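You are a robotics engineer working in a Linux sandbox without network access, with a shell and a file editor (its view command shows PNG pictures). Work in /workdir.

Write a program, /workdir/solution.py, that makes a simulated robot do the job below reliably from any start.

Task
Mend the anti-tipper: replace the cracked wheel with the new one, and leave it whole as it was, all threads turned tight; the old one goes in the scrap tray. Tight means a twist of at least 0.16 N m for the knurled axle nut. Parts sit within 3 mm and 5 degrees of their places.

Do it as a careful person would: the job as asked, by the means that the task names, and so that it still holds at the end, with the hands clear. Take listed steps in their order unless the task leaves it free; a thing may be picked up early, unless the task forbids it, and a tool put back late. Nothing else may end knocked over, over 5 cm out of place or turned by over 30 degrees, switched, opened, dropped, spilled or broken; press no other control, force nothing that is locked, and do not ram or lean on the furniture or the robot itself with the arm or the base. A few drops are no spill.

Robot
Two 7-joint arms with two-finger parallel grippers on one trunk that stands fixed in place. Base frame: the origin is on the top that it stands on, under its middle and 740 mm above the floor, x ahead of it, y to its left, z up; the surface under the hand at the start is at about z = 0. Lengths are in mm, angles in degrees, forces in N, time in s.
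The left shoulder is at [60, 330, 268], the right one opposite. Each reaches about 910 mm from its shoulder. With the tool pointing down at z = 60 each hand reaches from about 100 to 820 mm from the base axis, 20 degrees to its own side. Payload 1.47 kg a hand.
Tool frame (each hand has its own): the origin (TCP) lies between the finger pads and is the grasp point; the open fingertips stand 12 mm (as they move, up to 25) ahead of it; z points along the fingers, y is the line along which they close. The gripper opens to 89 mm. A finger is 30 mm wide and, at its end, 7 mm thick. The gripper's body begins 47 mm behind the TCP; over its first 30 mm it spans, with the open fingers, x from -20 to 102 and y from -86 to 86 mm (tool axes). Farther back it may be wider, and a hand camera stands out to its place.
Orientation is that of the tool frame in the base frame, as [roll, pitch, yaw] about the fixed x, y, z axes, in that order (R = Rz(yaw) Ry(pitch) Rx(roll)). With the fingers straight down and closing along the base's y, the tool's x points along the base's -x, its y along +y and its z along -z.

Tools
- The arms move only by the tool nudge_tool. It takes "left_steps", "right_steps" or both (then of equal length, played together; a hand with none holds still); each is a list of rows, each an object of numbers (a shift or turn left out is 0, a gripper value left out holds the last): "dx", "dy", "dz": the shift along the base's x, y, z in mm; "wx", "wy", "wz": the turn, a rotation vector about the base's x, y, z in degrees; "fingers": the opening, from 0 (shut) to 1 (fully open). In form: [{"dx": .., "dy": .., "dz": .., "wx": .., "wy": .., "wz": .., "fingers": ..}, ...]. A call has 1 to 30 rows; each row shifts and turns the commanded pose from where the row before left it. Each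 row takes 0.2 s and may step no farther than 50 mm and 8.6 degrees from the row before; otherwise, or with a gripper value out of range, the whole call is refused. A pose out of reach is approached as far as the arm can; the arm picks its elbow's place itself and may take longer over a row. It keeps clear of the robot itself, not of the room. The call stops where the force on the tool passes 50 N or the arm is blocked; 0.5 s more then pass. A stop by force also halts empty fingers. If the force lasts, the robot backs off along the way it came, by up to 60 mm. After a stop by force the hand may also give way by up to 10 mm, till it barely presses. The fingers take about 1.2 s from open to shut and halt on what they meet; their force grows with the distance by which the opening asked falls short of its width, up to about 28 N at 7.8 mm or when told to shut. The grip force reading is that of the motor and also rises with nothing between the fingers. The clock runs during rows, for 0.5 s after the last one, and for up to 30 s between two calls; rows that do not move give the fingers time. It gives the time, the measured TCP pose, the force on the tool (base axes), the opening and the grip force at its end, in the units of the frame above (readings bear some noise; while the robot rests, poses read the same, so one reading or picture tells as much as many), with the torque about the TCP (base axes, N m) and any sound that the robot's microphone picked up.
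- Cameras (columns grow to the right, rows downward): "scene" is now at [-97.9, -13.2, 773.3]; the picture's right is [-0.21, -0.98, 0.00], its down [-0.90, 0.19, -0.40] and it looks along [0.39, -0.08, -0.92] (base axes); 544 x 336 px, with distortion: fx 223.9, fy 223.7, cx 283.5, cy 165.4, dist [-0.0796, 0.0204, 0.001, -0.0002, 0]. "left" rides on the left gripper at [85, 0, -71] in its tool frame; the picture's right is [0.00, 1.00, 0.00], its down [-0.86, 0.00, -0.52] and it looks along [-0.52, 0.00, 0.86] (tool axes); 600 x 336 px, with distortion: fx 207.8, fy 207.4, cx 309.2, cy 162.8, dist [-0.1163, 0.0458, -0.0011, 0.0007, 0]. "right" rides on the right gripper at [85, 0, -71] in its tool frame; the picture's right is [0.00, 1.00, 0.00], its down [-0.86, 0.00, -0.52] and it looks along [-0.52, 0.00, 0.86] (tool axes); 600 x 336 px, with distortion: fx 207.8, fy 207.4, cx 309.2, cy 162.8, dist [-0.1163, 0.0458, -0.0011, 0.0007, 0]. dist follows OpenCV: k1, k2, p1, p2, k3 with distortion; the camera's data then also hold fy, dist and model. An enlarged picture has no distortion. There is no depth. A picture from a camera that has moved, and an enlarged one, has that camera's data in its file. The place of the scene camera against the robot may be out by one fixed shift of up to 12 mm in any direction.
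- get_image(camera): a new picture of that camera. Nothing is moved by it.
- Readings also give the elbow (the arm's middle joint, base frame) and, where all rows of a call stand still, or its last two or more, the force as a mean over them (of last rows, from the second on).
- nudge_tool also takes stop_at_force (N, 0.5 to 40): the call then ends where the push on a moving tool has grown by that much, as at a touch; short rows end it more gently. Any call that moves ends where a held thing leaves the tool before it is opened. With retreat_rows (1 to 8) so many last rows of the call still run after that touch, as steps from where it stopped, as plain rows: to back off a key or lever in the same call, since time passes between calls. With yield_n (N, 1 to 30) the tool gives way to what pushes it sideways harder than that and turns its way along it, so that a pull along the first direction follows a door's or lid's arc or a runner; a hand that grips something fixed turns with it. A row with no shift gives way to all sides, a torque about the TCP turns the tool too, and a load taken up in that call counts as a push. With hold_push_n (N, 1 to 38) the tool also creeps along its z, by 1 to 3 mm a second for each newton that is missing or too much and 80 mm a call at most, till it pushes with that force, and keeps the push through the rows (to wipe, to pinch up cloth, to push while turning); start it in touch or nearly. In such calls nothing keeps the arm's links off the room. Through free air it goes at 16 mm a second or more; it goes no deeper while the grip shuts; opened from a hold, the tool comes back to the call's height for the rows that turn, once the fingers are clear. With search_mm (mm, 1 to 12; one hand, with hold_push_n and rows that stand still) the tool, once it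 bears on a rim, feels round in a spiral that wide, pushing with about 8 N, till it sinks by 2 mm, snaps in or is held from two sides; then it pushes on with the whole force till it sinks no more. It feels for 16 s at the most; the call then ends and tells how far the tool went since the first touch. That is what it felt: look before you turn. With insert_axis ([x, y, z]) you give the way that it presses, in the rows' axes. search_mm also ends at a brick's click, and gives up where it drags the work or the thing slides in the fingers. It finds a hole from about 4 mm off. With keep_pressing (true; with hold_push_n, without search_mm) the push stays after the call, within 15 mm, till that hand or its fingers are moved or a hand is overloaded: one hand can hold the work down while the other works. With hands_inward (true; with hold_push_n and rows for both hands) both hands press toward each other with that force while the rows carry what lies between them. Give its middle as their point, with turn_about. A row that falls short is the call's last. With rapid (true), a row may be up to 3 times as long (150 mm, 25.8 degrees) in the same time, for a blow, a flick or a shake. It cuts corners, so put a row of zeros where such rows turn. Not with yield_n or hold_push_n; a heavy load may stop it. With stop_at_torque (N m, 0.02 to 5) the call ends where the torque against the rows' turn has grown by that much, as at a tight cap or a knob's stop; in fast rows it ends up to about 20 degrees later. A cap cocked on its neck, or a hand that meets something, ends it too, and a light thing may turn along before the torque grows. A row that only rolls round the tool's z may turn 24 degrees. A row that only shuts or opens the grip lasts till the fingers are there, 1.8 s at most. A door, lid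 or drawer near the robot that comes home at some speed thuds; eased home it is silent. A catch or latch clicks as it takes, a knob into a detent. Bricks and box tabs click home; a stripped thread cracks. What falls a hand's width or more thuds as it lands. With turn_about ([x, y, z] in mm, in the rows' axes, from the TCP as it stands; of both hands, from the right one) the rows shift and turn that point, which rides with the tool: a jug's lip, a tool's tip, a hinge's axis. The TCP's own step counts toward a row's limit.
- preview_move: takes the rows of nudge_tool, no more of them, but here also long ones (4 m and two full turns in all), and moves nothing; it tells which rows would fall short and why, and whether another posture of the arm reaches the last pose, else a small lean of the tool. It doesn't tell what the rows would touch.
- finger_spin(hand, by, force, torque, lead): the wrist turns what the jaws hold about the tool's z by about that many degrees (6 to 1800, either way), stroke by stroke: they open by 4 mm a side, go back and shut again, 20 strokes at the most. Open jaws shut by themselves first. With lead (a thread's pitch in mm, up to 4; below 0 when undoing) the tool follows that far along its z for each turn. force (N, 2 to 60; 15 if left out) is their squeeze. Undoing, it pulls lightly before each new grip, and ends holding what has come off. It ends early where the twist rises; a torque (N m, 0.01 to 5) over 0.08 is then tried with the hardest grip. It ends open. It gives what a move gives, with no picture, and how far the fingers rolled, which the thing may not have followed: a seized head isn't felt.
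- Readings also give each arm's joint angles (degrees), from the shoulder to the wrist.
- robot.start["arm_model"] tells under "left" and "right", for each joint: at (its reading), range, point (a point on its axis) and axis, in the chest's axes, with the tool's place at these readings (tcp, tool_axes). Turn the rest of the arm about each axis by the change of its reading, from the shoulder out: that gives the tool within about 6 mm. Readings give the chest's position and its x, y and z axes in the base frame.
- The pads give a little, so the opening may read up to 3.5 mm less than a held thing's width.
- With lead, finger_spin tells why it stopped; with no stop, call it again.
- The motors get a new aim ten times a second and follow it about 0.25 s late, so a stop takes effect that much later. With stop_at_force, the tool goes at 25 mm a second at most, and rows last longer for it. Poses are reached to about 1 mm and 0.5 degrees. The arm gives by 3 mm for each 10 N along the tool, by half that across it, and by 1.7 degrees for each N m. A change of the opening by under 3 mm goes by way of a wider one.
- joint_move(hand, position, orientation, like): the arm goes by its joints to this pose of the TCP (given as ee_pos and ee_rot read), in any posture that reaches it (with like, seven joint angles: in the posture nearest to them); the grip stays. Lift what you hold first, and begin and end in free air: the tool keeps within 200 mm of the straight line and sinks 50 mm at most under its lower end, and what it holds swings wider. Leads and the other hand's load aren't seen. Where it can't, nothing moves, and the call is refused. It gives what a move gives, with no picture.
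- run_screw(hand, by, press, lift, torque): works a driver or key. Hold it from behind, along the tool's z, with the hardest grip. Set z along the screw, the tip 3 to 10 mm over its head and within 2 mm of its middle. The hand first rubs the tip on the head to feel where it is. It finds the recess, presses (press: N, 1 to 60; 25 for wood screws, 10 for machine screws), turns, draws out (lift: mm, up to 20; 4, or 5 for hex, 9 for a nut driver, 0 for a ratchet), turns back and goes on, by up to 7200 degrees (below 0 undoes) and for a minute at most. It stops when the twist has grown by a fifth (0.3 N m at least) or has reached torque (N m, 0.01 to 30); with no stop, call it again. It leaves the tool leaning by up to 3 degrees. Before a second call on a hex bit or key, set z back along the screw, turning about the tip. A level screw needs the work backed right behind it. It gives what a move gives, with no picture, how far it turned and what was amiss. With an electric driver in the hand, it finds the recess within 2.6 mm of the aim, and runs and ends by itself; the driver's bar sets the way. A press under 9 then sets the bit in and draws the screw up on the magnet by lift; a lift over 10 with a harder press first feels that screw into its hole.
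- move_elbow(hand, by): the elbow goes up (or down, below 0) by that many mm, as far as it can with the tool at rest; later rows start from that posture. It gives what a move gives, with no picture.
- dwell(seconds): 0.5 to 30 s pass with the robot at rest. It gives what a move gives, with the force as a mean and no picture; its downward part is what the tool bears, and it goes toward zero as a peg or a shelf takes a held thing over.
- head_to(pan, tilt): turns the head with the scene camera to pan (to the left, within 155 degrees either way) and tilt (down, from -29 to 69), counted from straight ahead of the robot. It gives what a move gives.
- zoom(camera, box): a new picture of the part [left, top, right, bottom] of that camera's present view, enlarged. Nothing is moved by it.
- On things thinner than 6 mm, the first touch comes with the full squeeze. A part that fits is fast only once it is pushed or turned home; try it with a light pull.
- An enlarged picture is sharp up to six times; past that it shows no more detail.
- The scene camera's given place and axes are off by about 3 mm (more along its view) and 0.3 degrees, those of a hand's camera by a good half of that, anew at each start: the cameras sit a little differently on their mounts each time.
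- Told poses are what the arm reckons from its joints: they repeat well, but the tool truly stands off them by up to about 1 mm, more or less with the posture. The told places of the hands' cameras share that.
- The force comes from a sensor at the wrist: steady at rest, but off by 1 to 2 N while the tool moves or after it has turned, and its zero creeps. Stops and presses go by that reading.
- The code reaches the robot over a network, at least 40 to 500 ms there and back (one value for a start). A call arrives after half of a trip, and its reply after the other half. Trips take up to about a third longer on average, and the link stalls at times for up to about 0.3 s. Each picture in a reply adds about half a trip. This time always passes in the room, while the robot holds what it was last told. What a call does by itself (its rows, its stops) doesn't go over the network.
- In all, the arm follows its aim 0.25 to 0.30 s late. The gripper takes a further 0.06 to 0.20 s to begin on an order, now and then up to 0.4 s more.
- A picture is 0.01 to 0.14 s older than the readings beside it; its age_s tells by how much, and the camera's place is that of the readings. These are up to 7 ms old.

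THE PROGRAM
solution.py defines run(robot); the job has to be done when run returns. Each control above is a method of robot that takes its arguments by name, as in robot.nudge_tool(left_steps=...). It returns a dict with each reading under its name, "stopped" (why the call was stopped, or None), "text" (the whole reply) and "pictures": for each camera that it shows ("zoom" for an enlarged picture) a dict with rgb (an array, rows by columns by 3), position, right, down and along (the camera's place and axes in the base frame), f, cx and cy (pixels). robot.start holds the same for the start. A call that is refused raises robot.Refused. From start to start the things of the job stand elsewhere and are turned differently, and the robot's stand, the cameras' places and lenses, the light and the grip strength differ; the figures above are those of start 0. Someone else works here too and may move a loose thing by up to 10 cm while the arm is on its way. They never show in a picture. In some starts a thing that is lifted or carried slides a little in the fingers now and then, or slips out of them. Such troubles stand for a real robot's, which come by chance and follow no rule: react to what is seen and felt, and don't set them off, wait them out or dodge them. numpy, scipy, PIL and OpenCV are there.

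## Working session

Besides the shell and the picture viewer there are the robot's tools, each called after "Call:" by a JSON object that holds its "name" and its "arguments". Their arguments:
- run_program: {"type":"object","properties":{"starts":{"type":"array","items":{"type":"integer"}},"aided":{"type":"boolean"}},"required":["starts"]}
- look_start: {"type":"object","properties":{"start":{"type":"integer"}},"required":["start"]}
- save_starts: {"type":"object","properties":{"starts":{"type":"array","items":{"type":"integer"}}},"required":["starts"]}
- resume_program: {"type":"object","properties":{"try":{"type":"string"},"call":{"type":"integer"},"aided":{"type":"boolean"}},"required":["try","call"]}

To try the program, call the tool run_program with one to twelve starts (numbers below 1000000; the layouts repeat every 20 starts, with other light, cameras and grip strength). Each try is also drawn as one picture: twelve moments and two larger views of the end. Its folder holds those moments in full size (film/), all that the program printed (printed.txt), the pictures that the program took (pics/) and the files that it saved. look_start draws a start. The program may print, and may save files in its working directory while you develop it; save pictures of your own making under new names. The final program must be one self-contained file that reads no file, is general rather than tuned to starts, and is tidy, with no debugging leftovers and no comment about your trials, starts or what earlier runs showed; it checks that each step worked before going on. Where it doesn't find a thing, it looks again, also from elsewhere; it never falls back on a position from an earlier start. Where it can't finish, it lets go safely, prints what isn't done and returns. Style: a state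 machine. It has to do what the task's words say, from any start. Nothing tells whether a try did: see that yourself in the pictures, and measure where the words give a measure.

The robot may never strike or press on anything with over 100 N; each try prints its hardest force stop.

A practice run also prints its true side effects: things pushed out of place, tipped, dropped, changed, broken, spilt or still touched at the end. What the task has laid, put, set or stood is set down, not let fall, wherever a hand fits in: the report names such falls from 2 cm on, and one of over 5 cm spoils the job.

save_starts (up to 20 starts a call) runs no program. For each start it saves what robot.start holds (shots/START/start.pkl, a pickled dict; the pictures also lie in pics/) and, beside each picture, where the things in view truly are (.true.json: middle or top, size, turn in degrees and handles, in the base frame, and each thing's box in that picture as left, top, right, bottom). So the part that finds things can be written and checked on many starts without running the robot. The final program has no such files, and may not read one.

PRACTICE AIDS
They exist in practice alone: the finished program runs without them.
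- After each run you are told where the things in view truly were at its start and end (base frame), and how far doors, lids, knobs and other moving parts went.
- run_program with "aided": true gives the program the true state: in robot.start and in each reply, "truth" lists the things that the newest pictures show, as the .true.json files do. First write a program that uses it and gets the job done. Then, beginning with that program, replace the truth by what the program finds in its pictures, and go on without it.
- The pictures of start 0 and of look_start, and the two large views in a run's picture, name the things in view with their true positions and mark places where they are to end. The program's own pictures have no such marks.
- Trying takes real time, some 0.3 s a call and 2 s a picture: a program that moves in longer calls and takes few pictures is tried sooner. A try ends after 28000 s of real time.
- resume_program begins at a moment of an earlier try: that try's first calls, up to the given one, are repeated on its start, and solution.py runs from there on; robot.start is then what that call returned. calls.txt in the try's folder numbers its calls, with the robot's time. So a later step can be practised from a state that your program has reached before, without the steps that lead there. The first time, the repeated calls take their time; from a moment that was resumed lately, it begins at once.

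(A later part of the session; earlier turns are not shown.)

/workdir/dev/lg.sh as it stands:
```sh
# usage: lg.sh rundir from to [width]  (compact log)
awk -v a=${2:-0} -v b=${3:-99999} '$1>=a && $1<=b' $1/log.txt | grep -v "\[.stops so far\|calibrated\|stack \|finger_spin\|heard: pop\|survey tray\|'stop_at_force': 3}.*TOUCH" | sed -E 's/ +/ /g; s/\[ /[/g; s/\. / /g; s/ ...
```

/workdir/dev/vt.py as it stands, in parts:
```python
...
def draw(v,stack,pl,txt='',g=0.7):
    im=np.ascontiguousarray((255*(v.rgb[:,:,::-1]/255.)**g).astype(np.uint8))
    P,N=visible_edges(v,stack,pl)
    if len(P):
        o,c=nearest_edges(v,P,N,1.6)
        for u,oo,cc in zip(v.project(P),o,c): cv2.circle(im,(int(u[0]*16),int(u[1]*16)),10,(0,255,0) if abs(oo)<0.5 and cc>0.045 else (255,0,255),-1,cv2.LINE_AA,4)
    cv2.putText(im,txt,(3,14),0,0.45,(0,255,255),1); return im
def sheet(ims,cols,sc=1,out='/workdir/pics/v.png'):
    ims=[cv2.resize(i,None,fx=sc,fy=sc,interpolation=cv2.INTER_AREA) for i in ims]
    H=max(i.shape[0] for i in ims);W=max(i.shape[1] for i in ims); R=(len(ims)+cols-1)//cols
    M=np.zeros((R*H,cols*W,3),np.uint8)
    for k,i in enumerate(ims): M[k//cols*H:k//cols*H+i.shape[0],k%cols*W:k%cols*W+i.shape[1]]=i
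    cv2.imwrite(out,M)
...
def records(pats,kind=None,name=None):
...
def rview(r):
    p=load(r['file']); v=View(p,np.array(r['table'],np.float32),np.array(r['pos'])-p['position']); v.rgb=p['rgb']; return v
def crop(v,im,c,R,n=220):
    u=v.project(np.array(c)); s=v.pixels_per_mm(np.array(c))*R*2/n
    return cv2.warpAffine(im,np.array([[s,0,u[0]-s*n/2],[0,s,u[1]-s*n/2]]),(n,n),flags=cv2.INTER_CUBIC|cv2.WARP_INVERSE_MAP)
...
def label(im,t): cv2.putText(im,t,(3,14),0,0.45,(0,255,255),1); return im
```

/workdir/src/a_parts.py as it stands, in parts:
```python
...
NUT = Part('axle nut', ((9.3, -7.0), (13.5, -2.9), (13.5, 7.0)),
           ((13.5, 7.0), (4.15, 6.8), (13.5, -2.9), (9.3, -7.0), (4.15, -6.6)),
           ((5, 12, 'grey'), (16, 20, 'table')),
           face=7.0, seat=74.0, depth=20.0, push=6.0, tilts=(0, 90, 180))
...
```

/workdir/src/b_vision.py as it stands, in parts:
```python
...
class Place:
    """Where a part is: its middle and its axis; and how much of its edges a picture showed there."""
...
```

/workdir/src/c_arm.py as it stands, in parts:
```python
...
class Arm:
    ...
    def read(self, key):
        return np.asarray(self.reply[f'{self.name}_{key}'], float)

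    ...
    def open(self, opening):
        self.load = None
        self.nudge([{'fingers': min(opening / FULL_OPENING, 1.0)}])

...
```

Call:
{"name": "run_program", "arguments": {"starts": [0,21,22,23,24,25,26,27,28,29,30,31], "aided": true}}

```text
start 0: the program ran to its end; ended at 771 s after 279 calls; force stops 0; side effects: none; picture: runs/028_start0/film.png
truly, at the start (base frame, mm): new wheel middle [271.0, -8.0, 11.0], turned 129.0 degrees; knurled axle nut middle [250.0, -100.0, 74.0], turned -90.0 degrees; axle cap middle [250.0, -100.0, 89.0], turned -90.0 degrees; cracked wheel middle [250.0, -100.0, 55.0], turned -90.0 degrees; scrap tray top [233.0, 183.0, 4.0], turned -69.0 degrees; wheel leaflet middle [518.0, -142.0, 133.0], turned -82.0 degrees; angle bracket middle [435.0, 220.0, 30.0], turned -65.0 degrees; safety goggles middle [540.0, 230.0, 37.0], turned -96.0 degrees; masking tape middle [540.0, -440.0, 13.0], turned -90.0 degrees; scrap tray middle [233.0, 183.0, 15.0], turned -69.0 degrees; marker pen middle [435.0, -490.0, 9.0], turned -82.0 degrees; tape measure middle [670.0, -430.0, 33.0], turned -70.0 degrees; sanding block middle [430.0, 370.0, 15.0], turned -78.0 degrees; box of wood screws middle [665.0, 220.0, 26.0], turned -85.0 degrees
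truly, at the end (base frame, mm): new wheel middle [250.0, -100.0, 55.0], turned 129.0 degrees; knurled axle nut middle [250.0, -100.0, 74.0], turned -74.0 degrees; axle cap middle [250.0, -100.0, 89.0], turned -35.0 degrees; cracked wheel middle [233.0, 186.0, 15.0], turned -90.0 degrees; scrap tray top [233.0, 183.0, 4.0], turned -69.0 degrees; sanding block middle [430.0, 370.0, 15.0], turned -78.0 degrees; glue bottle middle [530.0, 400.0, 88.0], turned -80.0 degrees; angle bracket middle [435.0, 220.0, 30.0], turned -65.0 degrees; marker pen middle [435.0, -490.0, 9.0], turned -82.0 degrees; scrap tray middle [233.0, 183.0, 15.0], turned -69.0 degrees; safety goggles middle [540.0, 230.0, 37.0], turned -96.0 degrees; wheel leaflet middle [518.0, -142.0, 133.0], turned -82.0 degrees; masking tape middle [540.0, -440.0, 13.0], turned -90.0 degrees
While trying to take off the cap: the axle cap has left the fingers.
The nut is tight: 0.44 N m.
The anti-tipper is mended.

start 21: the program ran to its end; ended at 782 s after 278 calls; force stops 0; side effects: none; picture: runs/028_start21/film.png
truly, at the start (base frame, mm): new wheel middle [76.0, -117.0, 11.0], turned 59.0 degrees; knurled axle nut middle [200.0, -100.0, 74.0], turned -90.0 degrees; axle cap middle [200.0, -100.0, 89.0], turned -90.0 degrees; cracked wheel middle [200.0, -100.0, 55.0], turned -90.0 degrees; scrap tray top [163.0, 34.0, 4.0], turned -8.0 degrees; marker pen middle [385.0, -490.0, 9.0], turned -82.0 degrees; wheel leaflet middle [506.0, -122.0, 133.0], turned -78.0 degrees; masking tape middle [490.0, -440.0, 13.0], turned -90.0 degrees; nail brush middle [380.0, -640.0, 17.0], turned -100.0 degrees; spring clamp middle [502.0, -609.0, 12.0], turned -85.0 degrees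; tape measure middle [620.0, -430.0, 33.0], turned -70.0 degrees; oil can middle [600.0, -610.0, 93.0], turned -75.0 degrees; safety goggles middle [490.0, 230.0, 37.0], turned -96.0 degrees; scrap tray middle [163.0, 34.0, 15.0], turned -8.0 degrees; angle bracket middle [385.0, 220.0, 30.0], turned -65.0 degrees
truly, at the end (base frame, mm): new wheel middle [200.0, -100.0, 55.0], turned -166.0 degrees; knurled axle nut middle [200.0, -100.0, 74.0], turned 75.0 degrees; axle cap middle [200.0, -100.0, 89.0], turned -150.0 degrees; cracked wheel middle [163.0, 35.0, 15.0], turned -90.0 degrees; scrap tray top [163.0, 34.0, 4.0], turned -8.0 degrees; glue bottle middle [480.0, 400.0, 88.0], turned -80.0 degrees; sanding block middle [380.0, 370.0, 15.0], turned -78.0 degrees; angle bracket middle [385.0, 220.0, 30.0], turned -65.0 degrees; safety goggles middle [490.0, 230.0, 37.0], turned -96.0 degrees; marker pen middle [385.0, -490.0, 9.0], turned -82.0 degrees; masking tape middle [490.0, -440.0, 13.0], turned -90.0 degrees; wheel leaflet middle [506.0, -122.0, 133.0], turned -78.0 degrees; nail brush middle [380.0, -640.0, 17.0], turned -100.0 degrees; duct tape middle [600.0, 380.0, 24.0], turned -90.0 degrees
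The nut is tight: 0.41 N m.
The anti-tipper is mended.

start 22: the program ran to its end; ended at 749 s after 285 calls; force stops 0; side effects: none; picture: runs/028_start22/film.png
truly, at the start (base frame, mm): new wheel middle [237.0, -29.0, 11.0], turned -54.0 degrees; knurled axle nut middle [250.0, -100.0, 74.0], turned -90.0 degrees; axle cap middle [250.0, -100.0, 89.0], turned -90.0 degrees; cracked wheel middle [250.0, -100.0, 55.0], turned -90.0 degrees; scrap tray top [147.0, 138.0, 4.0], turned -65.0 degrees; wheel leaflet middle [529.0, -95.0, 133.0], turned -94.0 degrees; angle bracket middle [435.0, 220.0, 30.0], turned -65.0 degrees; safety goggles middle [540.0, 230.0, 37.0], turned -96.0 degrees; scrap tray middle [147.0, 138.0, 15.0], turned -65.0 degrees; sanding block middle [430.0, 370.0, 15.0], turned -78.0 degrees; glue bottle middle [530.0, 400.0, 88.0], turned -80.0 degrees
truly, at the end (base frame, mm): new wheel middle [250.0, -100.0, 55.0], turned -54.0 degrees; knurled axle nut middle [250.0, -100.0, 74.0], turned -105.0 degrees; axle cap middle [250.0, -100.0, 89.0], turned -45.0 degrees; cracked wheel middle [144.0, 139.0, 15.0], turned -90.0 degrees; scrap tray top [147.0, 138.0, 4.0], turned -65.0 degrees; sanding block middle [430.0, 370.0, 15.0], turned -78.0 degrees; glue bottle middle [530.0, 400.0, 88.0], turned -80.0 degrees; angle bracket middle [435.0, 220.0, 30.0], turned -65.0 degrees; marker pen middle [435.0, -490.0, 9.0], turned -82.0 degrees; safety goggles middle [540.0, 230.0, 37.0], turned -96.0 degrees; masking tape middle [540.0, -440.0, 13.0], turned -90.0 degrees; scrap tray middle [147.0, 138.0, 15.0], turned -65.0 degrees; wheel leaflet middle [529.0, -95.0, 133.0], turned -94.0 degrees
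The nut is tight: 0.38 N m.
The anti-tipper is mended.

start 23: the program ran to its end; ended at 1067 s after 1256 calls; force stops 0; side effects: none; picture: runs/028_start23/film.png
truly, at the start (base frame, mm): new wheel middle [128.0, -51.0, 11.0], turned 126.0 degrees; knurled axle nut middle [250.0, -100.0, 74.0], turned -90.0 degrees; axle cap middle [250.0, -100.0, 89.0], turned -90.0 degrees; cracked wheel middle [250.0, -100.0, 55.0], turned -90.0 degrees; scrap tray top [294.0, 137.0, 4.0], turned -95.0 degrees; wheel leaflet middle [494.0, -125.0, 133.0], turned -91.0 degrees; scrap tray middle [294.0, 137.0, 15.0], turned -95.0 degrees; angle bracket middle [435.0, 220.0, 30.0], turned -65.0 degrees; safety goggles middle [540.0, 230.0, 37.0], turned -96.0 degrees; marker pen middle [435.0, -490.0, 9.0], turned -82.0 degrees; masking tape middle [540.0, -440.0, 13.0], turned -90.0 degrees; sanding block middle [430.0, 370.0, 15.0], turned -78.0 degrees; box of wood screws middle [665.0, 220.0, 26.0], turned -85.0 degrees; tape measure middle [670.0, -430.0, 33.0], turned -70.0 degrees
truly, at the end (base frame, mm): new wheel middle [250.0, -100.0, 55.0], turned -114.0 degrees; knurled axle nut middle [250.0, -100.0, 74.0], turned 170.0 degrees; axle cap middle [252.0, -3.0, 8.0], turned -90.0 degrees; cracked wheel middle [295.0, 138.0, 15.0], turned -105.0 degrees; scrap tray top [295.0, 137.0, 4.0], turned -95.0 degrees; sanding block middle [430.0, 370.0, 15.0], turned -78.0 degrees; glue bottle middle [530.0, 400.0, 88.0], turned -80.0 degrees; angle bracket middle [435.0, 220.0, 30.0], turned -65.0 degrees; marker pen middle [435.0, -490.0, 9.0], turned -82.0 degrees; safety goggles middle [540.0, 230.0, 37.0], turned -96.0 degrees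; wheel leaflet middle [494.0, -125.0, 133.0], turned -91.0 degrees; scrap tray middle [295.0, 137.0, 15.0], turned -95.0 degrees; masking tape middle [540.0, -440.0, 13.0], turned -90.0 degrees; nail brush middle [430.0, -640.0, 17.0], turned -100.0 degrees
While trying to tighten the nut: the axle nut does not show on the axle.
While trying to put on the nut: the axle nut is no longer where it was seen.
While trying to put on the nut: no hand can reach the place for the axle nut.
While trying to put on the nut: the axle nut is no longer where it was seen.
While trying to put on the nut: the axle nut is no longer where it was seen.
While trying to put on the nut: the axle nut is no longer where it was seen.
While trying to put on the nut: the axle nut is no longer where it was seen.
While trying to put on the nut: the axle nut is no longer where it was seen.
Not done: put on the nut; tighten the nut; put on the cap; check the finished work

start 24: the program ran to its end; ended at 3265 s after 6603 calls; force stops 0; side effects: none; picture: runs/028_start24/film.png
truly, at the start (base frame, mm): new wheel middle [79.0, 227.0, 11.0], turned 95.0 degrees; knurled axle nut middle [150.0, 50.0, 74.0], turned -90.0 degrees; axle cap middle [150.0, 50.0, 89.0], turned -90.0 degrees; cracked wheel middle [150.0, 50.0, 55.0], turned -90.0 degrees; scrap tray top [219.0, 83.0, 4.0], turned 109.0 degrees; wheel leaflet middle [445.0, 4.0, 133.0], turned -92.0 degrees; safety goggles middle [440.0, 380.0, 37.0], turned -96.0 degrees; angle bracket middle [335.0, 370.0, 30.0], turned -65.0 degrees; glue bottle middle [430.0, 550.0, 88.0], turned -80.0 degrees; scrap tray middle [219.0, 83.0, 15.0], turned 109.0 degrees; sanding block middle [330.0, 520.0, 15.0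], turned -78.0 degrees; box of wood screws middle [565.0, 370.0, 26.0], turned -85.0 degrees
truly, at the end (base frame, mm): new wheel middle [150.0, 50.0, 55.0], turned -130.0 degrees; knurled axle nut middle [115.0, 278.0, 7.0], turned 75.0 degrees; axle cap middle [251.0, -84.0, 8.0], turned -45.0 degrees; cracked wheel middle [217.0, 82.0, 15.0], turned -106.0 degrees; scrap tray top [220.0, 82.0, 4.0], turned 109.0 degrees; safety goggles middle [440.0, 380.0, 37.0], turned -96.0 degrees; angle bracket middle [335.0, 370.0, 30.0], turned -65.0 degrees; marker pen middle [335.0, -340.0, 9.0], turned -82.0 degrees; nail brush middle [330.0, -490.0, 17.0], turned -100.0 degrees; glue bottle middle [430.0, 550.0, 88.0], turned -80.0 degrees; masking tape middle [440.0, -290.0, 13.0], turned -90.0 degrees; sanding block middle [330.0, 520.0, 15.0], turned -78.0 degrees; spring clamp middle [452.0, -459.0, 12.0], turned -85.0 degrees; oil can middle [550.0, -460.0, 93.0], turned -75.0 degrees; tape measure middle [570.0, -280.0, 33.0], turned -70.0 degrees; box of wood screws middle [565.0, 370.0, 26.0], turned -85.0 degrees
While trying to put on the nut: no hand can reach the place for the axle nut.
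While trying to put on the nut: no hand can reach the place for the axle nut.
While trying to put on the nut: no hand can reach the place for the axle nut.
While trying to put on the nut: no hand can reach the place for the axle nut.
While trying to put on the nut: no hand can reach the place for the axle nut.
While trying to put on the nut: no hand can reach the place for the axle nut.
While trying to put on the nut: no hand can reach the place for the axle nut.
While trying to put on the nut: no hand can reach the place for the axle nut.
Not done: put on the nut; tighten the nut; put on the cap; check the finished work

start 25: the program ran to its end; ended at 890 s after 328 calls; force stops 0; side effects: none; picture: runs/028_start25/film.png
truly, at the start (base frame, mm): new wheel middle [249.0, 162.0, 11.0], turned 97.0 degrees; knurled axle nut middle [200.0, 50.0, 74.0], turned -90.0 degrees; axle cap middle [200.0, 50.0, 89.0], turned -90.0 degrees; cracked wheel middle [200.0, 50.0, 55.0], turned -90.0 degrees; scrap tray top [44.0, 179.0, 4.0], turned 19.0 degrees; wheel leaflet middle [453.0, 42.0, 133.0], turned -89.0 degrees; safety goggles middle [490.0, 380.0, 37.0], turned -96.0 degrees; angle bracket middle [385.0, 370.0, 30.0], turned -65.0 degrees; glue bottle middle [480.0, 550.0, 88.0], turned -80.0 degrees; sanding block middle [380.0, 520.0, 15.0], turned -78.0 degrees; masking tape middle [490.0, -290.0, 13.0], turned -90.0 degrees; box of wood screws middle [615.0, 370.0, 26.0], turned -85.0 degrees; marker pen middle [385.0, -340.0, 9.0], turned -82.0 degrees; duct tape middle [600.0, 530.0, 24.0], turned -90.0 degrees; tape measure middle [620.0, -280.0, 33.0], turned -70.0 degrees
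truly, at the end (base frame, mm): new wheel middle [200.0, 50.0, 55.0], turned 66.0 degrees; knurled axle nut middle [200.0, 50.0, 74.0], turned 134.0 degrees; axle cap middle [200.0, 50.0, 89.0], turned -30.0 degrees; cracked wheel middle [39.0, 185.0, 15.0], turned 165.0 degrees; scrap tray top [44.0, 179.0, 4.0], turned 19.0 degrees; angle bracket middle [385.0, 370.0, 30.0], turned -65.0 degrees; safety goggles middle [490.0, 380.0, 37.0], turned -96.0 degrees; marker pen middle [385.0, -340.0, 9.0], turned -82.0 degrees; nail brush middle [380.0, -490.0, 17.0], turned -100.0 degrees; sanding block middle [380.0, 520.0, 15.0], turned -78.0 degrees; glue bottle middle [480.0, 550.0, 88.0], turned -80.0 degrees; masking tape middle [490.0, -290.0, 13.0], turned -90.0 degrees; spring clamp middle [502.0, -459.0, 12.0], turned -85.0 degrees; wheel leaflet middle [453.0, 42.0, 133.0], turned -89.0 degrees; oil can middle [600.0, -459.0, 93.0], turned -75.0 degrees
The nut is tight: 0.41 N m.
The anti-tipper is mended.

start 26: the program ran to its end; ended at 786 s after 291 calls; force stops 0; side effects: none; picture: runs/028_start26/film.png
truly, at the start (base frame, mm): new wheel middle [158.0, 3.0, 11.0], turned -43.0 degrees; knurled axle nut middle [250.0, -50.0, 74.0], turned -90.0 degrees; axle cap middle [250.0, -50.0, 89.0], turned -90.0 degrees; cracked wheel middle [250.0, -50.0, 55.0], turned -90.0 degrees; scrap tray top [276.0, 232.0, 4.0], turned -78.0 degrees; wheel leaflet middle [482.0, -70.0, 133.0], turned -88.0 degrees; scrap tray middle [276.0, 232.0, 15.0], turned -78.0 degrees; angle bracket middle [435.0, 270.0, 30.0], turned -65.0 degrees; safety goggles middle [540.0, 280.0, 37.0], turned -96.0 degrees; sanding block middle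 [430.0, 420.0, 15.0], turned -78.0 degrees; marker pen middle [435.0, -440.0, 9.0], turned -82.0 degrees; masking tape middle [540.0, -390.0, 13.0], turned -90.0 degrees; glue bottle middle [530.0, 450.0, 88.0], turned -80.0 degrees
truly, at the end (base frame, mm): new wheel middle [250.0, -50.0, 55.0], turned -28.0 degrees; knurled axle nut middle [250.0, -50.0, 74.0], turned 150.0 degrees; axle cap middle [250.0, -50.0, 89.0], turned -30.0 degrees; cracked wheel middle [276.0, 233.0, 15.0], turned -90.0 degrees; scrap tray top [277.0, 232.0, 4.0], turned -78.0 degrees; sanding block middle [430.0, 420.0, 15.0], turned -78.0 degrees; scrap tray middle [277.0, 232.0, 15.0], turned -78.0 degrees; angle bracket middle [435.0, 270.0, 30.0], turned -65.0 degrees; marker pen middle [435.0, -440.0, 9.0], turned -82.0 degrees; glue bottle middle [530.0, 450.0, 88.0], turned -80.0 degrees; safety goggles middle [540.0, 280.0, 37.0], turned -96.0 degrees; masking tape middle [540.0, -390.0, 13.0], turned -90.0 degrees; nail brush middle [430.0, -590.0, 17.0], turned -100.0 degrees; wheel leaflet middle [482.0, -70.0, 133.0], turned -88.0 degrees
The nut is tight: 0.32 N m.
The anti-tipper is mended.

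start 27: the program ran to its end; ended at 796 s after 302 calls; force stops 0; side effects: none; picture: runs/028_start27/film.png
truly, at the start (base frame, mm): new wheel middle [298.0, -177.0, 11.0], turned -142.0 degrees; knurled axle nut middle [200.0, -100.0, 74.0], turned -90.0 degrees; axle cap middle [200.0, -100.0, 89.0], turned -90.0 degrees; cracked wheel middle [200.0, -100.0, 55.0], turned -90.0 degrees; scrap tray top [169.0, 59.0, 4.0], turned -73.0 degrees; wheel leaflet middle [480.0, -140.0, 133.0], turned -92.0 degrees; marker pen middle [385.0, -490.0, 9.0], turned -82.0 degrees; nail brush middle [380.0, -640.0, 17.0], turned -100.0 degrees; masking tape middle [490.0, -440.0, 13.0], turned -90.0 degrees; spring clamp middle [502.0, -609.0, 12.0], turned -85.0 degrees; oil can middle [600.0, -609.0, 93.0], turned -75.0 degrees; safety goggles middle [490.0, 230.0, 37.0], turned -96.0 degrees; tape measure middle [620.0, -430.0, 33.0], turned -70.0 degrees; angle bracket middle [385.0, 220.0, 30.0], turned -65.0 degrees; box of wood screws middle [615.0, 220.0, 26.0], turned -85.0 degrees
truly, at the end (base frame, mm): new wheel middle [200.0, -100.0, 55.0], turned 165.0 degrees; knurled axle nut middle [200.0, -100.0, 74.0], turned 156.0 degrees; axle cap middle [200.0, -100.0, 89.0], turned -16.0 degrees; cracked wheel middle [171.0, 59.0, 15.0], turned -90.0 degrees; scrap tray top [169.0, 59.0, 4.0], turned -73.0 degrees; glue bottle middle [480.0, 400.0, 88.0], turned -80.0 degrees; sanding block middle [380.0, 370.0, 15.0], turned -78.0 degrees; angle bracket middle [385.0, 220.0, 30.0], turned -65.0 degrees; safety goggles middle [490.0, 230.0, 37.0], turned -96.0 degrees; marker pen middle [385.0, -490.0, 9.0], turned -82.0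 degrees; wheel leaflet middle [480.0, -140.0, 133.0], turned -92.0 degrees; masking tape middle [490.0, -440.0, 13.0], turned -90.0 degrees; nail brush middle [380.0, -640.0, 17.0], turned -100.0 degrees; duct tape middle [600.0, 380.0, 24.0], turned -90.0 degrees
The nut is tight: 0.37 N m.
The anti-tipper is mended.

start 28: the program ran to its end; ended at 865 s after 340 calls; force stops 0; side effects: none; picture: runs/028_start28/film.png
truly, at the start (base frame, mm): new wheel middle [180.0, -31.0, 11.0], turned -61.0 degrees; knurled axle nut middle [250.0, 0.0, 74.0], turned -90.0 degrees; axle cap middle [250.0, 0.0, 89.0], turned -90.0 degrees; cracked wheel middle [250.0, 0.0, 55.0], turned -90.0 degrees; scrap tray top [272.0, 276.0, 4.0], turned -79.0 degrees; safety goggles middle [540.0, 330.0, 37.0], turned -96.0 degrees; angle bracket middle [435.0, 320.0, 30.0], turned -65.0 degrees; scrap tray middle [272.0, 276.0, 15.0], turned -79.0 degrees; wheel leaflet middle [583.0, -51.0, 133.0], turned -94.0 degrees; sanding block middle [430.0, 470.0, 15.0], turned -78.0 degrees; glue bottle middle [530.0, 500.0, 88.0], turned -80.0 degrees; box of wood screws middle [665.0, 320.0, 26.0], turned -85.0 degrees
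truly, at the end (base frame, mm): new wheel middle [250.0, 0.0, 55.0], turned -120.0 degrees; knurled axle nut middle [250.0, 0.0, 74.0], turned 180.0 degrees; axle cap middle [250.0, 0.0, 89.0], turned -75.0 degrees; cracked wheel middle [274.0, 280.0, 15.0], turned -90.0 degrees; scrap tray top [272.0, 276.0, 4.0], turned -79.0 degrees; scrap tray middle [272.0, 276.0, 15.0], turned -79.0 degrees; angle bracket middle [435.0, 320.0, 30.0], turned -65.0 degrees; marker pen middle [435.0, -390.0, 9.0], turned -82.0 degrees; sanding block middle [430.0, 470.0, 15.0], turned -78.0 degrees; safety goggles middle [540.0, 330.0, 37.0], turned -96.0 degrees; glue bottle middle [530.0, 500.0, 88.0], turned -80.0 degrees; nail brush middle [430.0, -540.0, 17.0], turned -100.0 degrees; masking tape middle [540.0, -340.0, 13.0], turned -90.0 degrees; spring clamp middle [552.0, -509.0, 12.0], turned -85.0 degrees
The nut is tight: 0.40 N m.
The anti-tipper is mended.

start 29: the program ran to its end; ended at 399 s after 162 calls; force stops 0; side effects: none; picture: runs/028_start29/film.png
truly, at the start (base frame, mm): new wheel middle [247.0, 115.0, 11.0], turned 51.0 degrees; knurled axle nut middle [200.0, 50.0, 74.0], turned -90.0 degrees; axle cap middle [200.0, 50.0, 89.0], turned -90.0 degrees; cracked wheel middle [200.0, 50.0, 55.0], turned -90.0 degrees; scrap tray top [32.0, 146.0, 4.0], turned 87.0 degrees; safety goggles middle [490.0, 380.0, 37.0], turned -96.0 degrees; angle bracket middle [385.0, 370.0, 30.0], turned -65.0 degrees; glue bottle middle [480.0, 550.0, 88.0], turned -80.0 degrees; sanding block middle [380.0, 520.0, 15.0], turned -78.0 degrees; wheel leaflet middle [540.0, -1.0, 133.0], turned -94.0 degrees; box of wood screws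 middle [615.0, 370.0, 26.0], turned -85.0 degrees; duct tape middle [600.0, 530.0, 24.0], turned -90.0 degrees
truly, at the end (base frame, mm): new wheel middle [247.0, 115.0, 11.0], turned 51.0 degrees; knurled axle nut middle [341.0, -3.0, 7.0], turned -90.0 degrees; axle cap middle [286.0, 34.0, 8.0], turned -90.0 degrees; cracked wheel middle [35.0, 146.0, 15.0], turned -105.0 degrees; scrap tray top [32.0, 146.0, 4.0], turned 87.0 degrees; scrap tray middle [32.0, 146.0, 15.0], turned 87.0 degrees; angle bracket middle [385.0, 370.0, 30.0], turned -65.0 degrees; safety goggles middle [490.0, 380.0, 37.0], turned -96.0 degrees; sanding block middle [380.0, 520.0, 15.0], turned -78.0 degrees; glue bottle middle [480.0, 550.0, 88.0], turned -80.0 degrees
While trying to lay the cracked wheel in the scrap tray: the right hand was held up.
While trying to lay the cracked wheel in the scrap tray: the right hand was held up.
While trying to lay the cracked wheel in the scrap tray: the right hand was held up.
While trying to lay the cracked wheel in the scrap tray: the right hand was held up.
While trying to lay the cracked wheel in the scrap tray: the right hand was held up.
While trying to lay the cracked wheel in the scrap tray: the right hand was held up.
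While trying to lay the cracked wheel in the scrap tray: the right hand was held up.
While trying to lay the cracked wheel in the scrap tray: the right hand was held up.
While moving clear: the right hand was held up.
While moving clear: the right hand was held up.
While moving clear: the right hand was held up.
Not done: lay the cracked wheel in the scrap tray; put on the new wheel; put on the nut; tighten the nut; put on the cap; check the finished work

start 30: the program ran to its end; ended at 840 s after 322 calls; force stops 0; side effects: none; picture: runs/028_start30/film.png
truly, at the start (base frame, mm): new wheel middle [119.0, 0.0, 11.0], turned 27.0 degrees; knurled axle nut middle [150.0, -100.0, 74.0], turned -90.0 degrees; axle cap middle [150.0, -100.0, 89.0], turned -90.0 degrees; cracked wheel middle [150.0, -100.0, 55.0], turned -90.0 degrees; scrap tray top [85.0, 162.0, 4.0], turned -109.0 degrees; wheel leaflet middle [436.0, -152.0, 133.0], turned -87.0 degrees; masking tape middle [440.0, -440.0, 13.0], turned -90.0 degrees; tape measure middle [570.0, -430.0, 33.0], turned -70.0 degrees; marker pen middle [335.0, -490.0, 9.0], turned -82.0 degrees; spring clamp middle [452.0, -609.0, 12.0], turned -85.0 degrees; oil can middle [550.0, -609.0, 93.0], turned -75.0 degrees; nail brush middle [330.0, -640.0, 17.0], turned -100.0 degrees; safety goggles middle [440.0, 230.0, 37.0], turned -96.0 degrees; box of wood screws middle [565.0, 220.0, 26.0], turned -85.0 degrees; angle bracket middle [335.0, 220.0, 30.0], turned -65.0 degrees
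truly, at the end (base frame, mm): new wheel middle [150.0, -100.0, 55.0], turned 72.0 degrees; knurled axle nut middle [150.0, -100.0, 74.0], turned 166.0 degrees; axle cap middle [150.0, -99.0, 89.0], turned -15.0 degrees; cracked wheel middle [86.0, 162.0, 15.0], turned -120.0 degrees; scrap tray top [85.0, 162.0, 4.0], turned -109.0 degrees; glue bottle middle [430.0, 400.0, 88.0], turned -80.0 degrees; sanding block middle [330.0, 370.0, 15.0], turned -78.0 degrees; safety goggles middle [440.0, 230.0, 37.0], turned -96.0 degrees; angle bracket middle [335.0, 220.0, 30.0], turned -65.0 degrees; wheel leaflet middle [436.0, -152.0, 133.0], turned -87.0 degrees; marker pen middle [335.0, -490.0, 9.0], turned -82.0 degrees; masking tape middle [440.0, -440.0, 13.0], turned -90.0 degrees; duct tape middle [550.0, 380.0, 24.0], turned -90.0 degrees; tape measure middle [570.0, -430.0, 33.0], turned -70.0 degrees; nail brush middle [330.0, -640.0, 17.0], turned -100.0 degrees; spring clamp middle [452.0, -609.0, 12.0], turned -85.0 degrees
While trying to put on the nut: the axle nut has left the fingers.
The nut is tight: 0.37 N m.
The anti-tipper is mended.

start 31: the program ran to its end; ended at 866 s after 293 calls; force stops 0; side effects: none; picture: runs/028_start31/film.png
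truly, at the start (base frame, mm): new wheel middle [245.0, -29.0, 11.0], turned 65.0 degrees; knurled axle nut middle [200.0, 0.0, 74.0], turned -90.0 degrees; axle cap middle [200.0, 0.0, 89.0], turned -90.0 degrees; cracked wheel middle [200.0, 0.0, 55.0], turned -90.0 degrees; scrap tray top [214.0, 253.0, 4.0], turned -96.0 degrees; wheel leaflet middle [457.0, -27.0, 133.0], turned -76.0 degrees; safety goggles middle [490.0, 330.0, 37.0], turned -96.0 degrees; angle bracket middle [385.0, 320.0, 30.0], turned -65.0 degrees; scrap tray middle [214.0, 253.0, 15.0], turned -96.0 degrees; masking tape middle [490.0, -340.0, 13.0], turned -90.0 degrees; marker pen middle [385.0, -390.0, 9.0], turned -82.0 degrees; tape measure middle [620.0, -330.0, 33.0], turned -70.0 degrees; box of wood screws middle [615.0, 320.0, 26.0], turned -85.0 degrees
truly, at the end (base frame, mm): new wheel middle [200.0, 0.0, 55.0], turned -85.0 degrees; knurled axle nut middle [200.0, 0.0, 74.0], turned -15.0 degrees; axle cap middle [200.0, 0.0, 89.0], turned -16.0 degrees; cracked wheel middle [212.0, 254.0, 15.0], turned -105.0 degrees; scrap tray top [214.0, 253.0, 4.0], turned -96.0 degrees; angle bracket middle [385.0, 320.0, 30.0], turned -65.0 degrees; marker pen middle [385.0, -390.0, 9.0], turned -82.0 degrees; safety goggles middle [490.0, 330.0, 37.0], turned -96.0 degrees; sanding block middle [380.0, 470.0, 15.0], turned -78.0 degrees; glue bottle middle [480.0, 500.0, 88.0], turned -80.0 degrees; scrap tray middle [214.0, 253.0, 15.0], turned -96.0 degrees; nail brush middle [380.0, -540.0, 17.0], turned -100.0 degrees; masking tape middle [490.0, -340.0, 13.0], turned -90.0 degrees; spring clamp middle [502.0, -509.0, 12.0], turned -85.0 degrees
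The nut is tight: 0.39 N m.
The anti-tipper is mended.
```

```bash
cd /workdir; grep -n "tighten_nut" runs/028_start23/log.txt | head -1; a=$(grep "> put_on_nut" runs/028_start23/log.txt | head -1 | awk '{print $1}'); awk -v a=$a '$1>=a' runs/028_start23/log.txt | head -36 | sed -E 's/ +/ /g' | cut -c1-260; echo; echo 29; a=$(grep "> scrap_wheel" runs/028_start29/log.txt | head -1 | awk '{print $1}'); awk -v a=$a '$1>=a' runs/028_start29/log.txt | head -22 | sed -E 's/ +/ /g' | cut -c1-300
```

```text
82: 196  533.1 > tighten_nut
 159 475.4 on axle new wheel [ 249.9 -101.3 53.6] tilt 0.3 b 61 m 0.77 ERR [-0.1 -1.3 -1.4] true tilt 0
 159 475.4 > put_on_nut
 159 475.4 > pick_up axle nut
 164 486.6 joint_move left {} [300.3, 359.4, 350.3] [-180.0, 0.1, -0.1] op 72.5 []
 166 486.6 survey tray (array([298., 132.]), 84) ([295.0, 137.0], -95.0) ('axle cap', [254.0, -6.0], (4, 0)) ('axle nut', [191.0, 13.0], (5, 0)) ('cracked ', [300.0, 132.0], (8, 0))
 167 486.6 plan axle nut left [191. 13. 27.2 0. 0. 0. ] previews 2 clear 28
 172 495.2 rest axle nut [186.6 15. 7. ] tilt 0.0 b 0 m 0.91 ERR [-0.4 -1. -0. ] true tilt 0
 173 495.2 plan axle nut left [186.6 15. 27.2 0. 0. 0. ] previews 1 clear 32
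 177 499.1 rest axle nut [186.8 15.1 7. ] tilt 0.0 b 0 m 0.92 ERR [-0.2 -0.9 -0. ] true tilt 0
 181 505.2 rest axle nut [187.3 14.9 6.9] tilt 0.0 b 0 m 0.93 ERR [ 0.3 -1.1 -0.1] true tilt 0
 184 510.4 grip left axle nut [ 0. -0. 20.2] 0 op 28.0 q [-21. -32. 97. 151. 57. 40. 28.] elbow [-73. 223. 512.]
 186 515.7 plan axle nut left [ 249.7 -100.6 94.2 0. 0. 0. ] previews 3 clear 9
 190 518.8 held axle nut [ 250.1 -102.7 118.6] tilt 1.4 b -139 m 0.94 ERR [ 0.1 -0.7 -1.4] true tilt 0
 193 531.8 nudge_tool left {'hold_push_n': 6.0, 'search_mm': 4} [249.3, -100.1, 102.2] [179.7, -0.8, 0.2] op 28.0 ['the left tool went since the first touch: [-0.4, 0.2, -0.3]', 'stopped in row 10 (left hand): it sank and bears again, or is held from two sides
 196 533.1 on axle axle nut [ 250. -100.9 80.6] tilt 1.1 b -176 m 0.91 ERR [ 0. -0.9 -0.4] true tilt 0
 196 533.1 > tighten_nut
 197 533.1 plan axle nut left [ 249.7 -100.6 94.2 0. 0. 0. ] previews 1 clear 9
 203 537.6 on axle axle nut [ 250. -101. 81.2] tilt 1.4 b -178 m 0.94 ERR [ 0. -1. 0.2] true tilt 0
 205 583.5 finger_spin left {'by': 720, 'lead': 1.25, 'force': 30, 'torque': 0.25} [250.4, -100.0, 96.9] [179.5, 0.0, 179.5] op 41.7 ['fingers rolled: 720.0', 'strokes: 5']
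 208 584.4 on axle axle nut [ 250. -100.6 77.3] tilt 1.3 b 21 m 0.84 ERR [ 0. -0.6 -1.7] true tilt 0
 210 637.6 finger_spin left {'by': 720, 'lead': 1.25, 'force': 30, 'torque': 0.25} [250.4, -99.9, 94.0] [179.5, -0.3, 179.0] op 41.7 ['fingers rolled: 720.0', 'strokes: 5']
 213 638.5 on axle axle nut [ 250. -100.6 74.8] tilt 0.8 b 155 m 0.89 ERR [ 0. -0.6 -1.2] true tilt 0
 215 691.1 finger_spin left {'by': 720, 'lead': 1.25, 'force': 30, 'torque': 0.25} [250.4, -100.1, 91.2] [179.9, 0.1, 178.5] op 42.0 ['fingers rolled: 720.0', 'strokes: 5']
 218 692.0 on axle axle nut [ 250. -100.6 72.2] tilt 0.6 b 165 m 0.78 ERR [ 0. -0.6 -1.8] true tilt 0
 220 706.4 finger_spin left {'by': 720, 'lead': 1.25, 'force': 30, 'torque': 0.25} [250.2, -100.1, 91.5] [179.9, -0.3, 171.3] op 41.2 ['fingers rolled: 1.0', 'strokes: 2', 'stopped: the twist at the wrist rose to the torque asked for']
 223 707.8 on axle axle nut [ 250.1 -100.6 71.9] tilt 0.8 b 169 m 0.84 ERR [ 0.1 -0.6 -2.1] true tilt 0
 225 709.4 plan axle nut left [ 249.7 -100.6 94.2 0. 0. -195. ] previews 1 clear 9
 231 713.4 on axle axle nut NONE ([250.0, -100.0, 74.0], 0)
 231 713.4 SETBACK the axle nut does not show on the axle
 231 713.4 > recover
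 232 713.4 plan axle nut left [ 249.7 -100.6 94.2 0. 0. -195. ] previews 1 clear 9
 236 716.0 on axle axle nut NONE ([250.0, -100.0, 74.0], 0)
 236 716.0 > tighten_nut
 236 716.0 > put_on_nut
 236 716.0 > pick_up axle nut
 240 727.6 joint_move left {} [299.6, 359.8, 350.7] [179.8, -0.1, 0.1] op 42.0 []

29
 89 329.1 > scrap_wheel
 93 339.4 joint_move right {} [299.6, -360.2, 349.7] [-179.9, -0.2, -0.1] op 42.1 []
 95 339.4 survey tray (array([ 36., 144.]), 87) None ('new whee', [249.0, 113.0], (3, 0)) ('axle cap', [288.0, 33.0], (2, 0)) ('axle nut', [342.0, -3.0], (1, 0))
 120 339.4 plan cracked wheel right [ 35.1 126. 29.2 0. 0. 45. ] previews 26 clear 3
 121 339.4 plan cracked wheel right [200.3 49.2 69. 0. 0. 60. ] previews 1 clear 12
 127 356.0 on axle cracked wheel [200.1 49.4 54.6] tilt 2.1 b 69 m 0.91 ERR [ 0.1 -0.6 -0.4] true tilt 0
 129 362.7 grip right cracked wheel [ 0. 0. 14.] 0.0 op 58.1 q [ 8. 9. 61. 142. -13. 35. 20.] elbow [ 123. -275. 554.]
 143 367.7 plan cracked wheel right [ 36. 144. 29.2 0. 0. 45. ] via previews 12 clear 4
 147 375.2 tray Tray(centre=array([ 32., 146.]), yaw=87) ([32.0, 146.0, 15.0], 87.0)
 150 383.5 nudge_tool right {'stop_at_force': 3} [34.4, 145.5, 27.9] [-180.0, 0.1, 44.8] op 58.1 ['stopped in row 11 (right hand): TOUCH']
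 152 390.1 nudge_tool right {'stop_at_force': 20} [34.2, 145.3, 133.0] [-180.0, 0.1, 44.8] op 72.9 ['right hand out of reach, row 23 (row 23: the arm would meet the other arm; short by 5.0 mm and 0.0 degrees)']
 152 390.1 SETBACK the right hand was held up
 152 390.1 > recover
 153 391.0 nudge_tool right {'stop_at_force': 20} [34.1, 145.4, 132.9] [-180.0, 0.1, 44.8] op 72.9 ['right hand out of reach, row 1 (row 1: the arm would meet the other arm; short by 3.0 mm and 0.0 degrees)']
 153 391.0 SETBACK the right hand was held up
 153 391.0 > recover
 154 391.9 nudge_tool right {'stop_at_force': 20} [34.2, 145.4, 133.0] [-180.0, 0.1, 44.8] op 72.9 ['right hand out of reach, row 1 (row 1: the arm would meet the other arm; short by 3.0 mm and 0.0 degrees)']
 154 391.9 SETBACK the right hand was held up
 154 391.9 > recover
 155 392.7 nudge_tool right {'stop_at_force': 20} [34.2, 145.4, 133.0] [-180.0, 0.1, 44.8] op 72.9 ['right hand out of reach, row 1 (row 1: the arm would meet the other arm; short by 3.0 mm and 0.0 degrees)']
 155 392.7 SETBACK the right hand was held up
 155 392.7 > recover
```

```bash
cd /workdir; sh dev/lg.sh runs/028_start24 30 1200 200 | head -70
```

```text
 30 49.8 > take_off_cap
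 36 56.3 plan cap right [251 -84 27.2 0 0 90] pv 2 clear 11
 37 56.3 plan cap right [150 50 108.8 0 0 45] pv 1 clear 6
 42 67.6 on axle cap [150.1 50 88.4] tilt 0.4 b -2 m 0.97 ERR [0.1 -0 -0.6] true tilt 0
 44 73.0 grip right cap [0 0 20.] 0.0 op 17.2 q [-13 -58 82 138 62 72 -14.] elbow [-167 -224 429.]
 46 76.5 > set_aside right
 47 76.5 plan cap right [251 -84 27.2 0 0 90] pv 1 clear 11
 53 96.3 > take_off_nut
 59 101.3 plan nut right [161 195 27.2 0 0 0] pv 2 clear 18
 60 101.3 plan nut right [150 50 94.2 0 0 45] pv 1 clear 6
 65 114.9 on axle nut [150.4 49.9 73.4] tilt 0.9 b 18 m 0.86 ERR [0.4 -0.1 -0.6] true tilt 0
 70 181.9 on axle nut [150.2 49.9 74.6] tilt 0.9 b -141 m 0.88 ERR [0.2 -0.1 -1.4] true tilt 0
 75 252.2 on axle nut [150.1 50 77.1] tilt 0.6 b 90 m 0.91 ERR [0.1 0 -1.9] true tilt 0
 80 321.6 on axle nut [150.1 49.9 79.7] tilt 0.4 b 72 m 0.82 ERR [0.1 -0.1 -1.3] true tilt 0
 83 375.6 grip right nut [0 0 20.] 0.0 op 27.3 q [46 -4 31 143 4 41 -150.] elbow [56 -295 564.]
 85 379.2 > set_aside right
 86 379.2 plan nut right [161 195 27.2 0 0 225] pv 1 clear 14
 92 398.5 > scrap_wheel
 98 406.9 plan cracked wheel left [222 82 29.2 0 0 0] pv 2 clear 14
 99 406.9 plan cracked wheel left [150 50 69 0 0 60.] pv 1 clear 6
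 104 419.0 on cracked wheel [149.8 49.7 54.6] tilt 2.3 b 56 m 0.93 ERR [-0.2 -0.3 -0.4] true tilt 0
 106 427.1 grip left cracked wheel [0 0 14.] 0.0 op 57.7 q [8 -39 71 160 53 48 94.] elbow [-116 306 507.]
 109 432.6 plan cracked wheel left [222 82 29.2 0 0 45] pv 1 clear 14
 111 435.1 tray Tray(centre=array([218., 82.]), yaw=108) ([219.0, 83.0, 15.0], 109.0)
 116 451.8 > scrap_wheel
 121 455.9 > put_on_wheel
 121 455.9 > pick_up new wheel
 148 455.9 plan new wheel left [80.2 225.4 27.9 0 24 -60] pv 27 clear 3
 153 481.8 rest new wheel [79 227.6 11.2] tilt 0.0 b 0 m 0.91 ERR [-0 0.6 0.2] true tilt 0
 187 493.3 plan new wheel left [78.5 229.2 27.8 0 24 -75] pv 32 clear -1
 192 512.2 rest new wheel [78.9 227.7 11.2] tilt 0.0 b 0 m 0.93 ERR [-0.1 0.7 0.2] true tilt 0
 196 522.9 rest new wheel [79.2 226.6 10.5] tilt 0.0 b 0 m 0.75 ERR [0.2 -0.4 -0.5] true tilt 0
 199 534.6 grip left new wheel [8.3 0 14.6] 24 op 58.1 q [60 -30 25 180 18 54 -10.] elbow [-14 412 545.]
 201 540.1 plan new wheel left [149.2 48.6 71.7 0 24 60] pv 3 clear 7
 204 545.0 held new wheel [148.5 49.5 121.5] tilt 0.2 b -67 m 0.68 ERR [-0.5 -0.5 -1.5] true tilt 0
 207 564.2 left {'hold_push_n': 6.0, 'search_mm': 4} [149.3, 48.4, 72.8] [179.6, 23.9, 59.9] op 58.1 ['the left tool went since the first touch: [-0.4, 0.1, 0.0]', 'stopped in row 10 (left hand): it s
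 209 565.8 plan new wheel left [150 50 69 0 0 60.] pv 1 clear 6
 213 569.1 on new wheel [149.6 49.7 55.2] tilt 2.0 b 71 m 0.98 ERR [-0.4 -0.3 0.2] true tilt 0
 213 569.1 > put_on_nut
 213 569.1 > pick_up nut
 219 575.6 plan nut right [162 193 27.2 0 0 0] pv 2 clear 16
 224 588.0 rest nut [161 194.9 7] tilt 0.0 b 0 m 0.88 ERR [0 -0.1 -0] true tilt 0
 225 588.0 plan nut right [161 194.9 27.2 0 0 0] pv 1 clear 18
 229 593.3 rest nut [161.1 195 7] tilt 0.0 b 0 m 0.90 ERR [0.1 0 -0] true tilt 0
 233 600.8 rest nut [117.7 277 7] tilt 0.0 b 0 m 0.92 ERR [2.7 -1 -0] true tilt 0
1031 631.6 SETBACK no hand can reach the place for the nut
1031 631.6 > recover
1031 631.6 > put_on_nut
1031 631.6 > pick_up nut
```

```bash
cd /workdir; for d in runs/028_*; do echo $d $(stat -c %y $d/log.txt | cut -c12-19) $(stat -c %y $d/film.png | cut -c12-19) $(stat -c %w $d | cut -c12-19) $(ls $d/pics/*.png | wc -l); done; sed -n '1,3p;235,245p' runs/028_start24/calls.txt | cut -c1-200; ls runs/028_start24/pics | sed -n '1,400p' | grep png | tail -3; cat > /tmp/a.py <<'E'
exec(open('/workdir/dev/vt.py').read())
R=records('028_start23','fit','axle nut')
ims=[]
for r in R:
    if r['slack'][0]==0.4 and abs(r['guess'][2]-74)<1 and r['true']['centre'][2]==74:
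        v=rview(r); p=Place(np.array(r['centre']),np.array(r['axis'])); print(r['centre'],r['match'])
        ims.append(label(crop(v,draw(v,[NUT],p),[250,-100,76],22,330),'z%.1f m%.2f'%(r['centre'][2],r['match'])))
sheet(ims[-4:],4)
E
python3 /tmp/a.py; grep calibrated runs/028_start23/log.txt
```

```text
runs/028_start0 08:40:16 00:00:00 08:23:33 90
runs/028_start21 08:39:30 00:00:00 08:22:55 88
runs/028_start22 08:38:54 00:00:00 08:22:54 88
runs/028_start23 08:56:29 00:00:00 08:23:14 126
runs/028_start24 10:40:21 00:00:00 08:23:36 72
runs/028_start25 08:41:06 00:00:00 08:23:12 94
runs/028_start26 08:40:31 00:00:00 08:23:37 90
runs/028_start27 08:40:53 00:00:00 08:23:38 94
runs/028_start28 08:40:56 00:00:00 08:23:16 90
runs/028_start29 08:31:41 00:00:00 08:22:53 34
runs/028_start30 08:41:09 00:00:00 08:22:55 100
runs/028_start31 08:41:01 00:00:00 08:23:15 89
1 1.4 s head_to
2 1.9 s preview_move
3 7.2 s nudge_tool
235 604.3 s preview_move
236 604.8 s preview_move
237 605.2 s preview_move
238 605.6 s preview_move
239 606.0 s preview_move
240 606.4 s preview_move
241 606.8 s preview_move
242 607.2 s preview_move
243 607.6 s preview_move
244 608.0 s preview_move
245 608.5 s preview_move
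5066_zoom.png
5863_scene.png
5864_zoom.png
[250.03331017561052, -101.0492343466249, 74.03253704797011] 0.937888198757764
[250.03228421094127, -100.60656364738158, 72.15340740360804] 0.7763975155279503
[250.1012765637943, -100.5729049082673, 71.8811087316551] 0.8260869565217391
[250.06625367879556, -100.60536336809456, 72.4328087614401] 0.639751552795031
[250.05252680168044, -100.59992342115463, 72.55926886985884] 0.6211180124223602
  18   28.8    calibrated left [ 250. -101.] [ 1.2 -2.1 -3. ]
  30   44.0    calibrated right [ 249.4 -100.1] [ 2.   0.8 -3.3]
```

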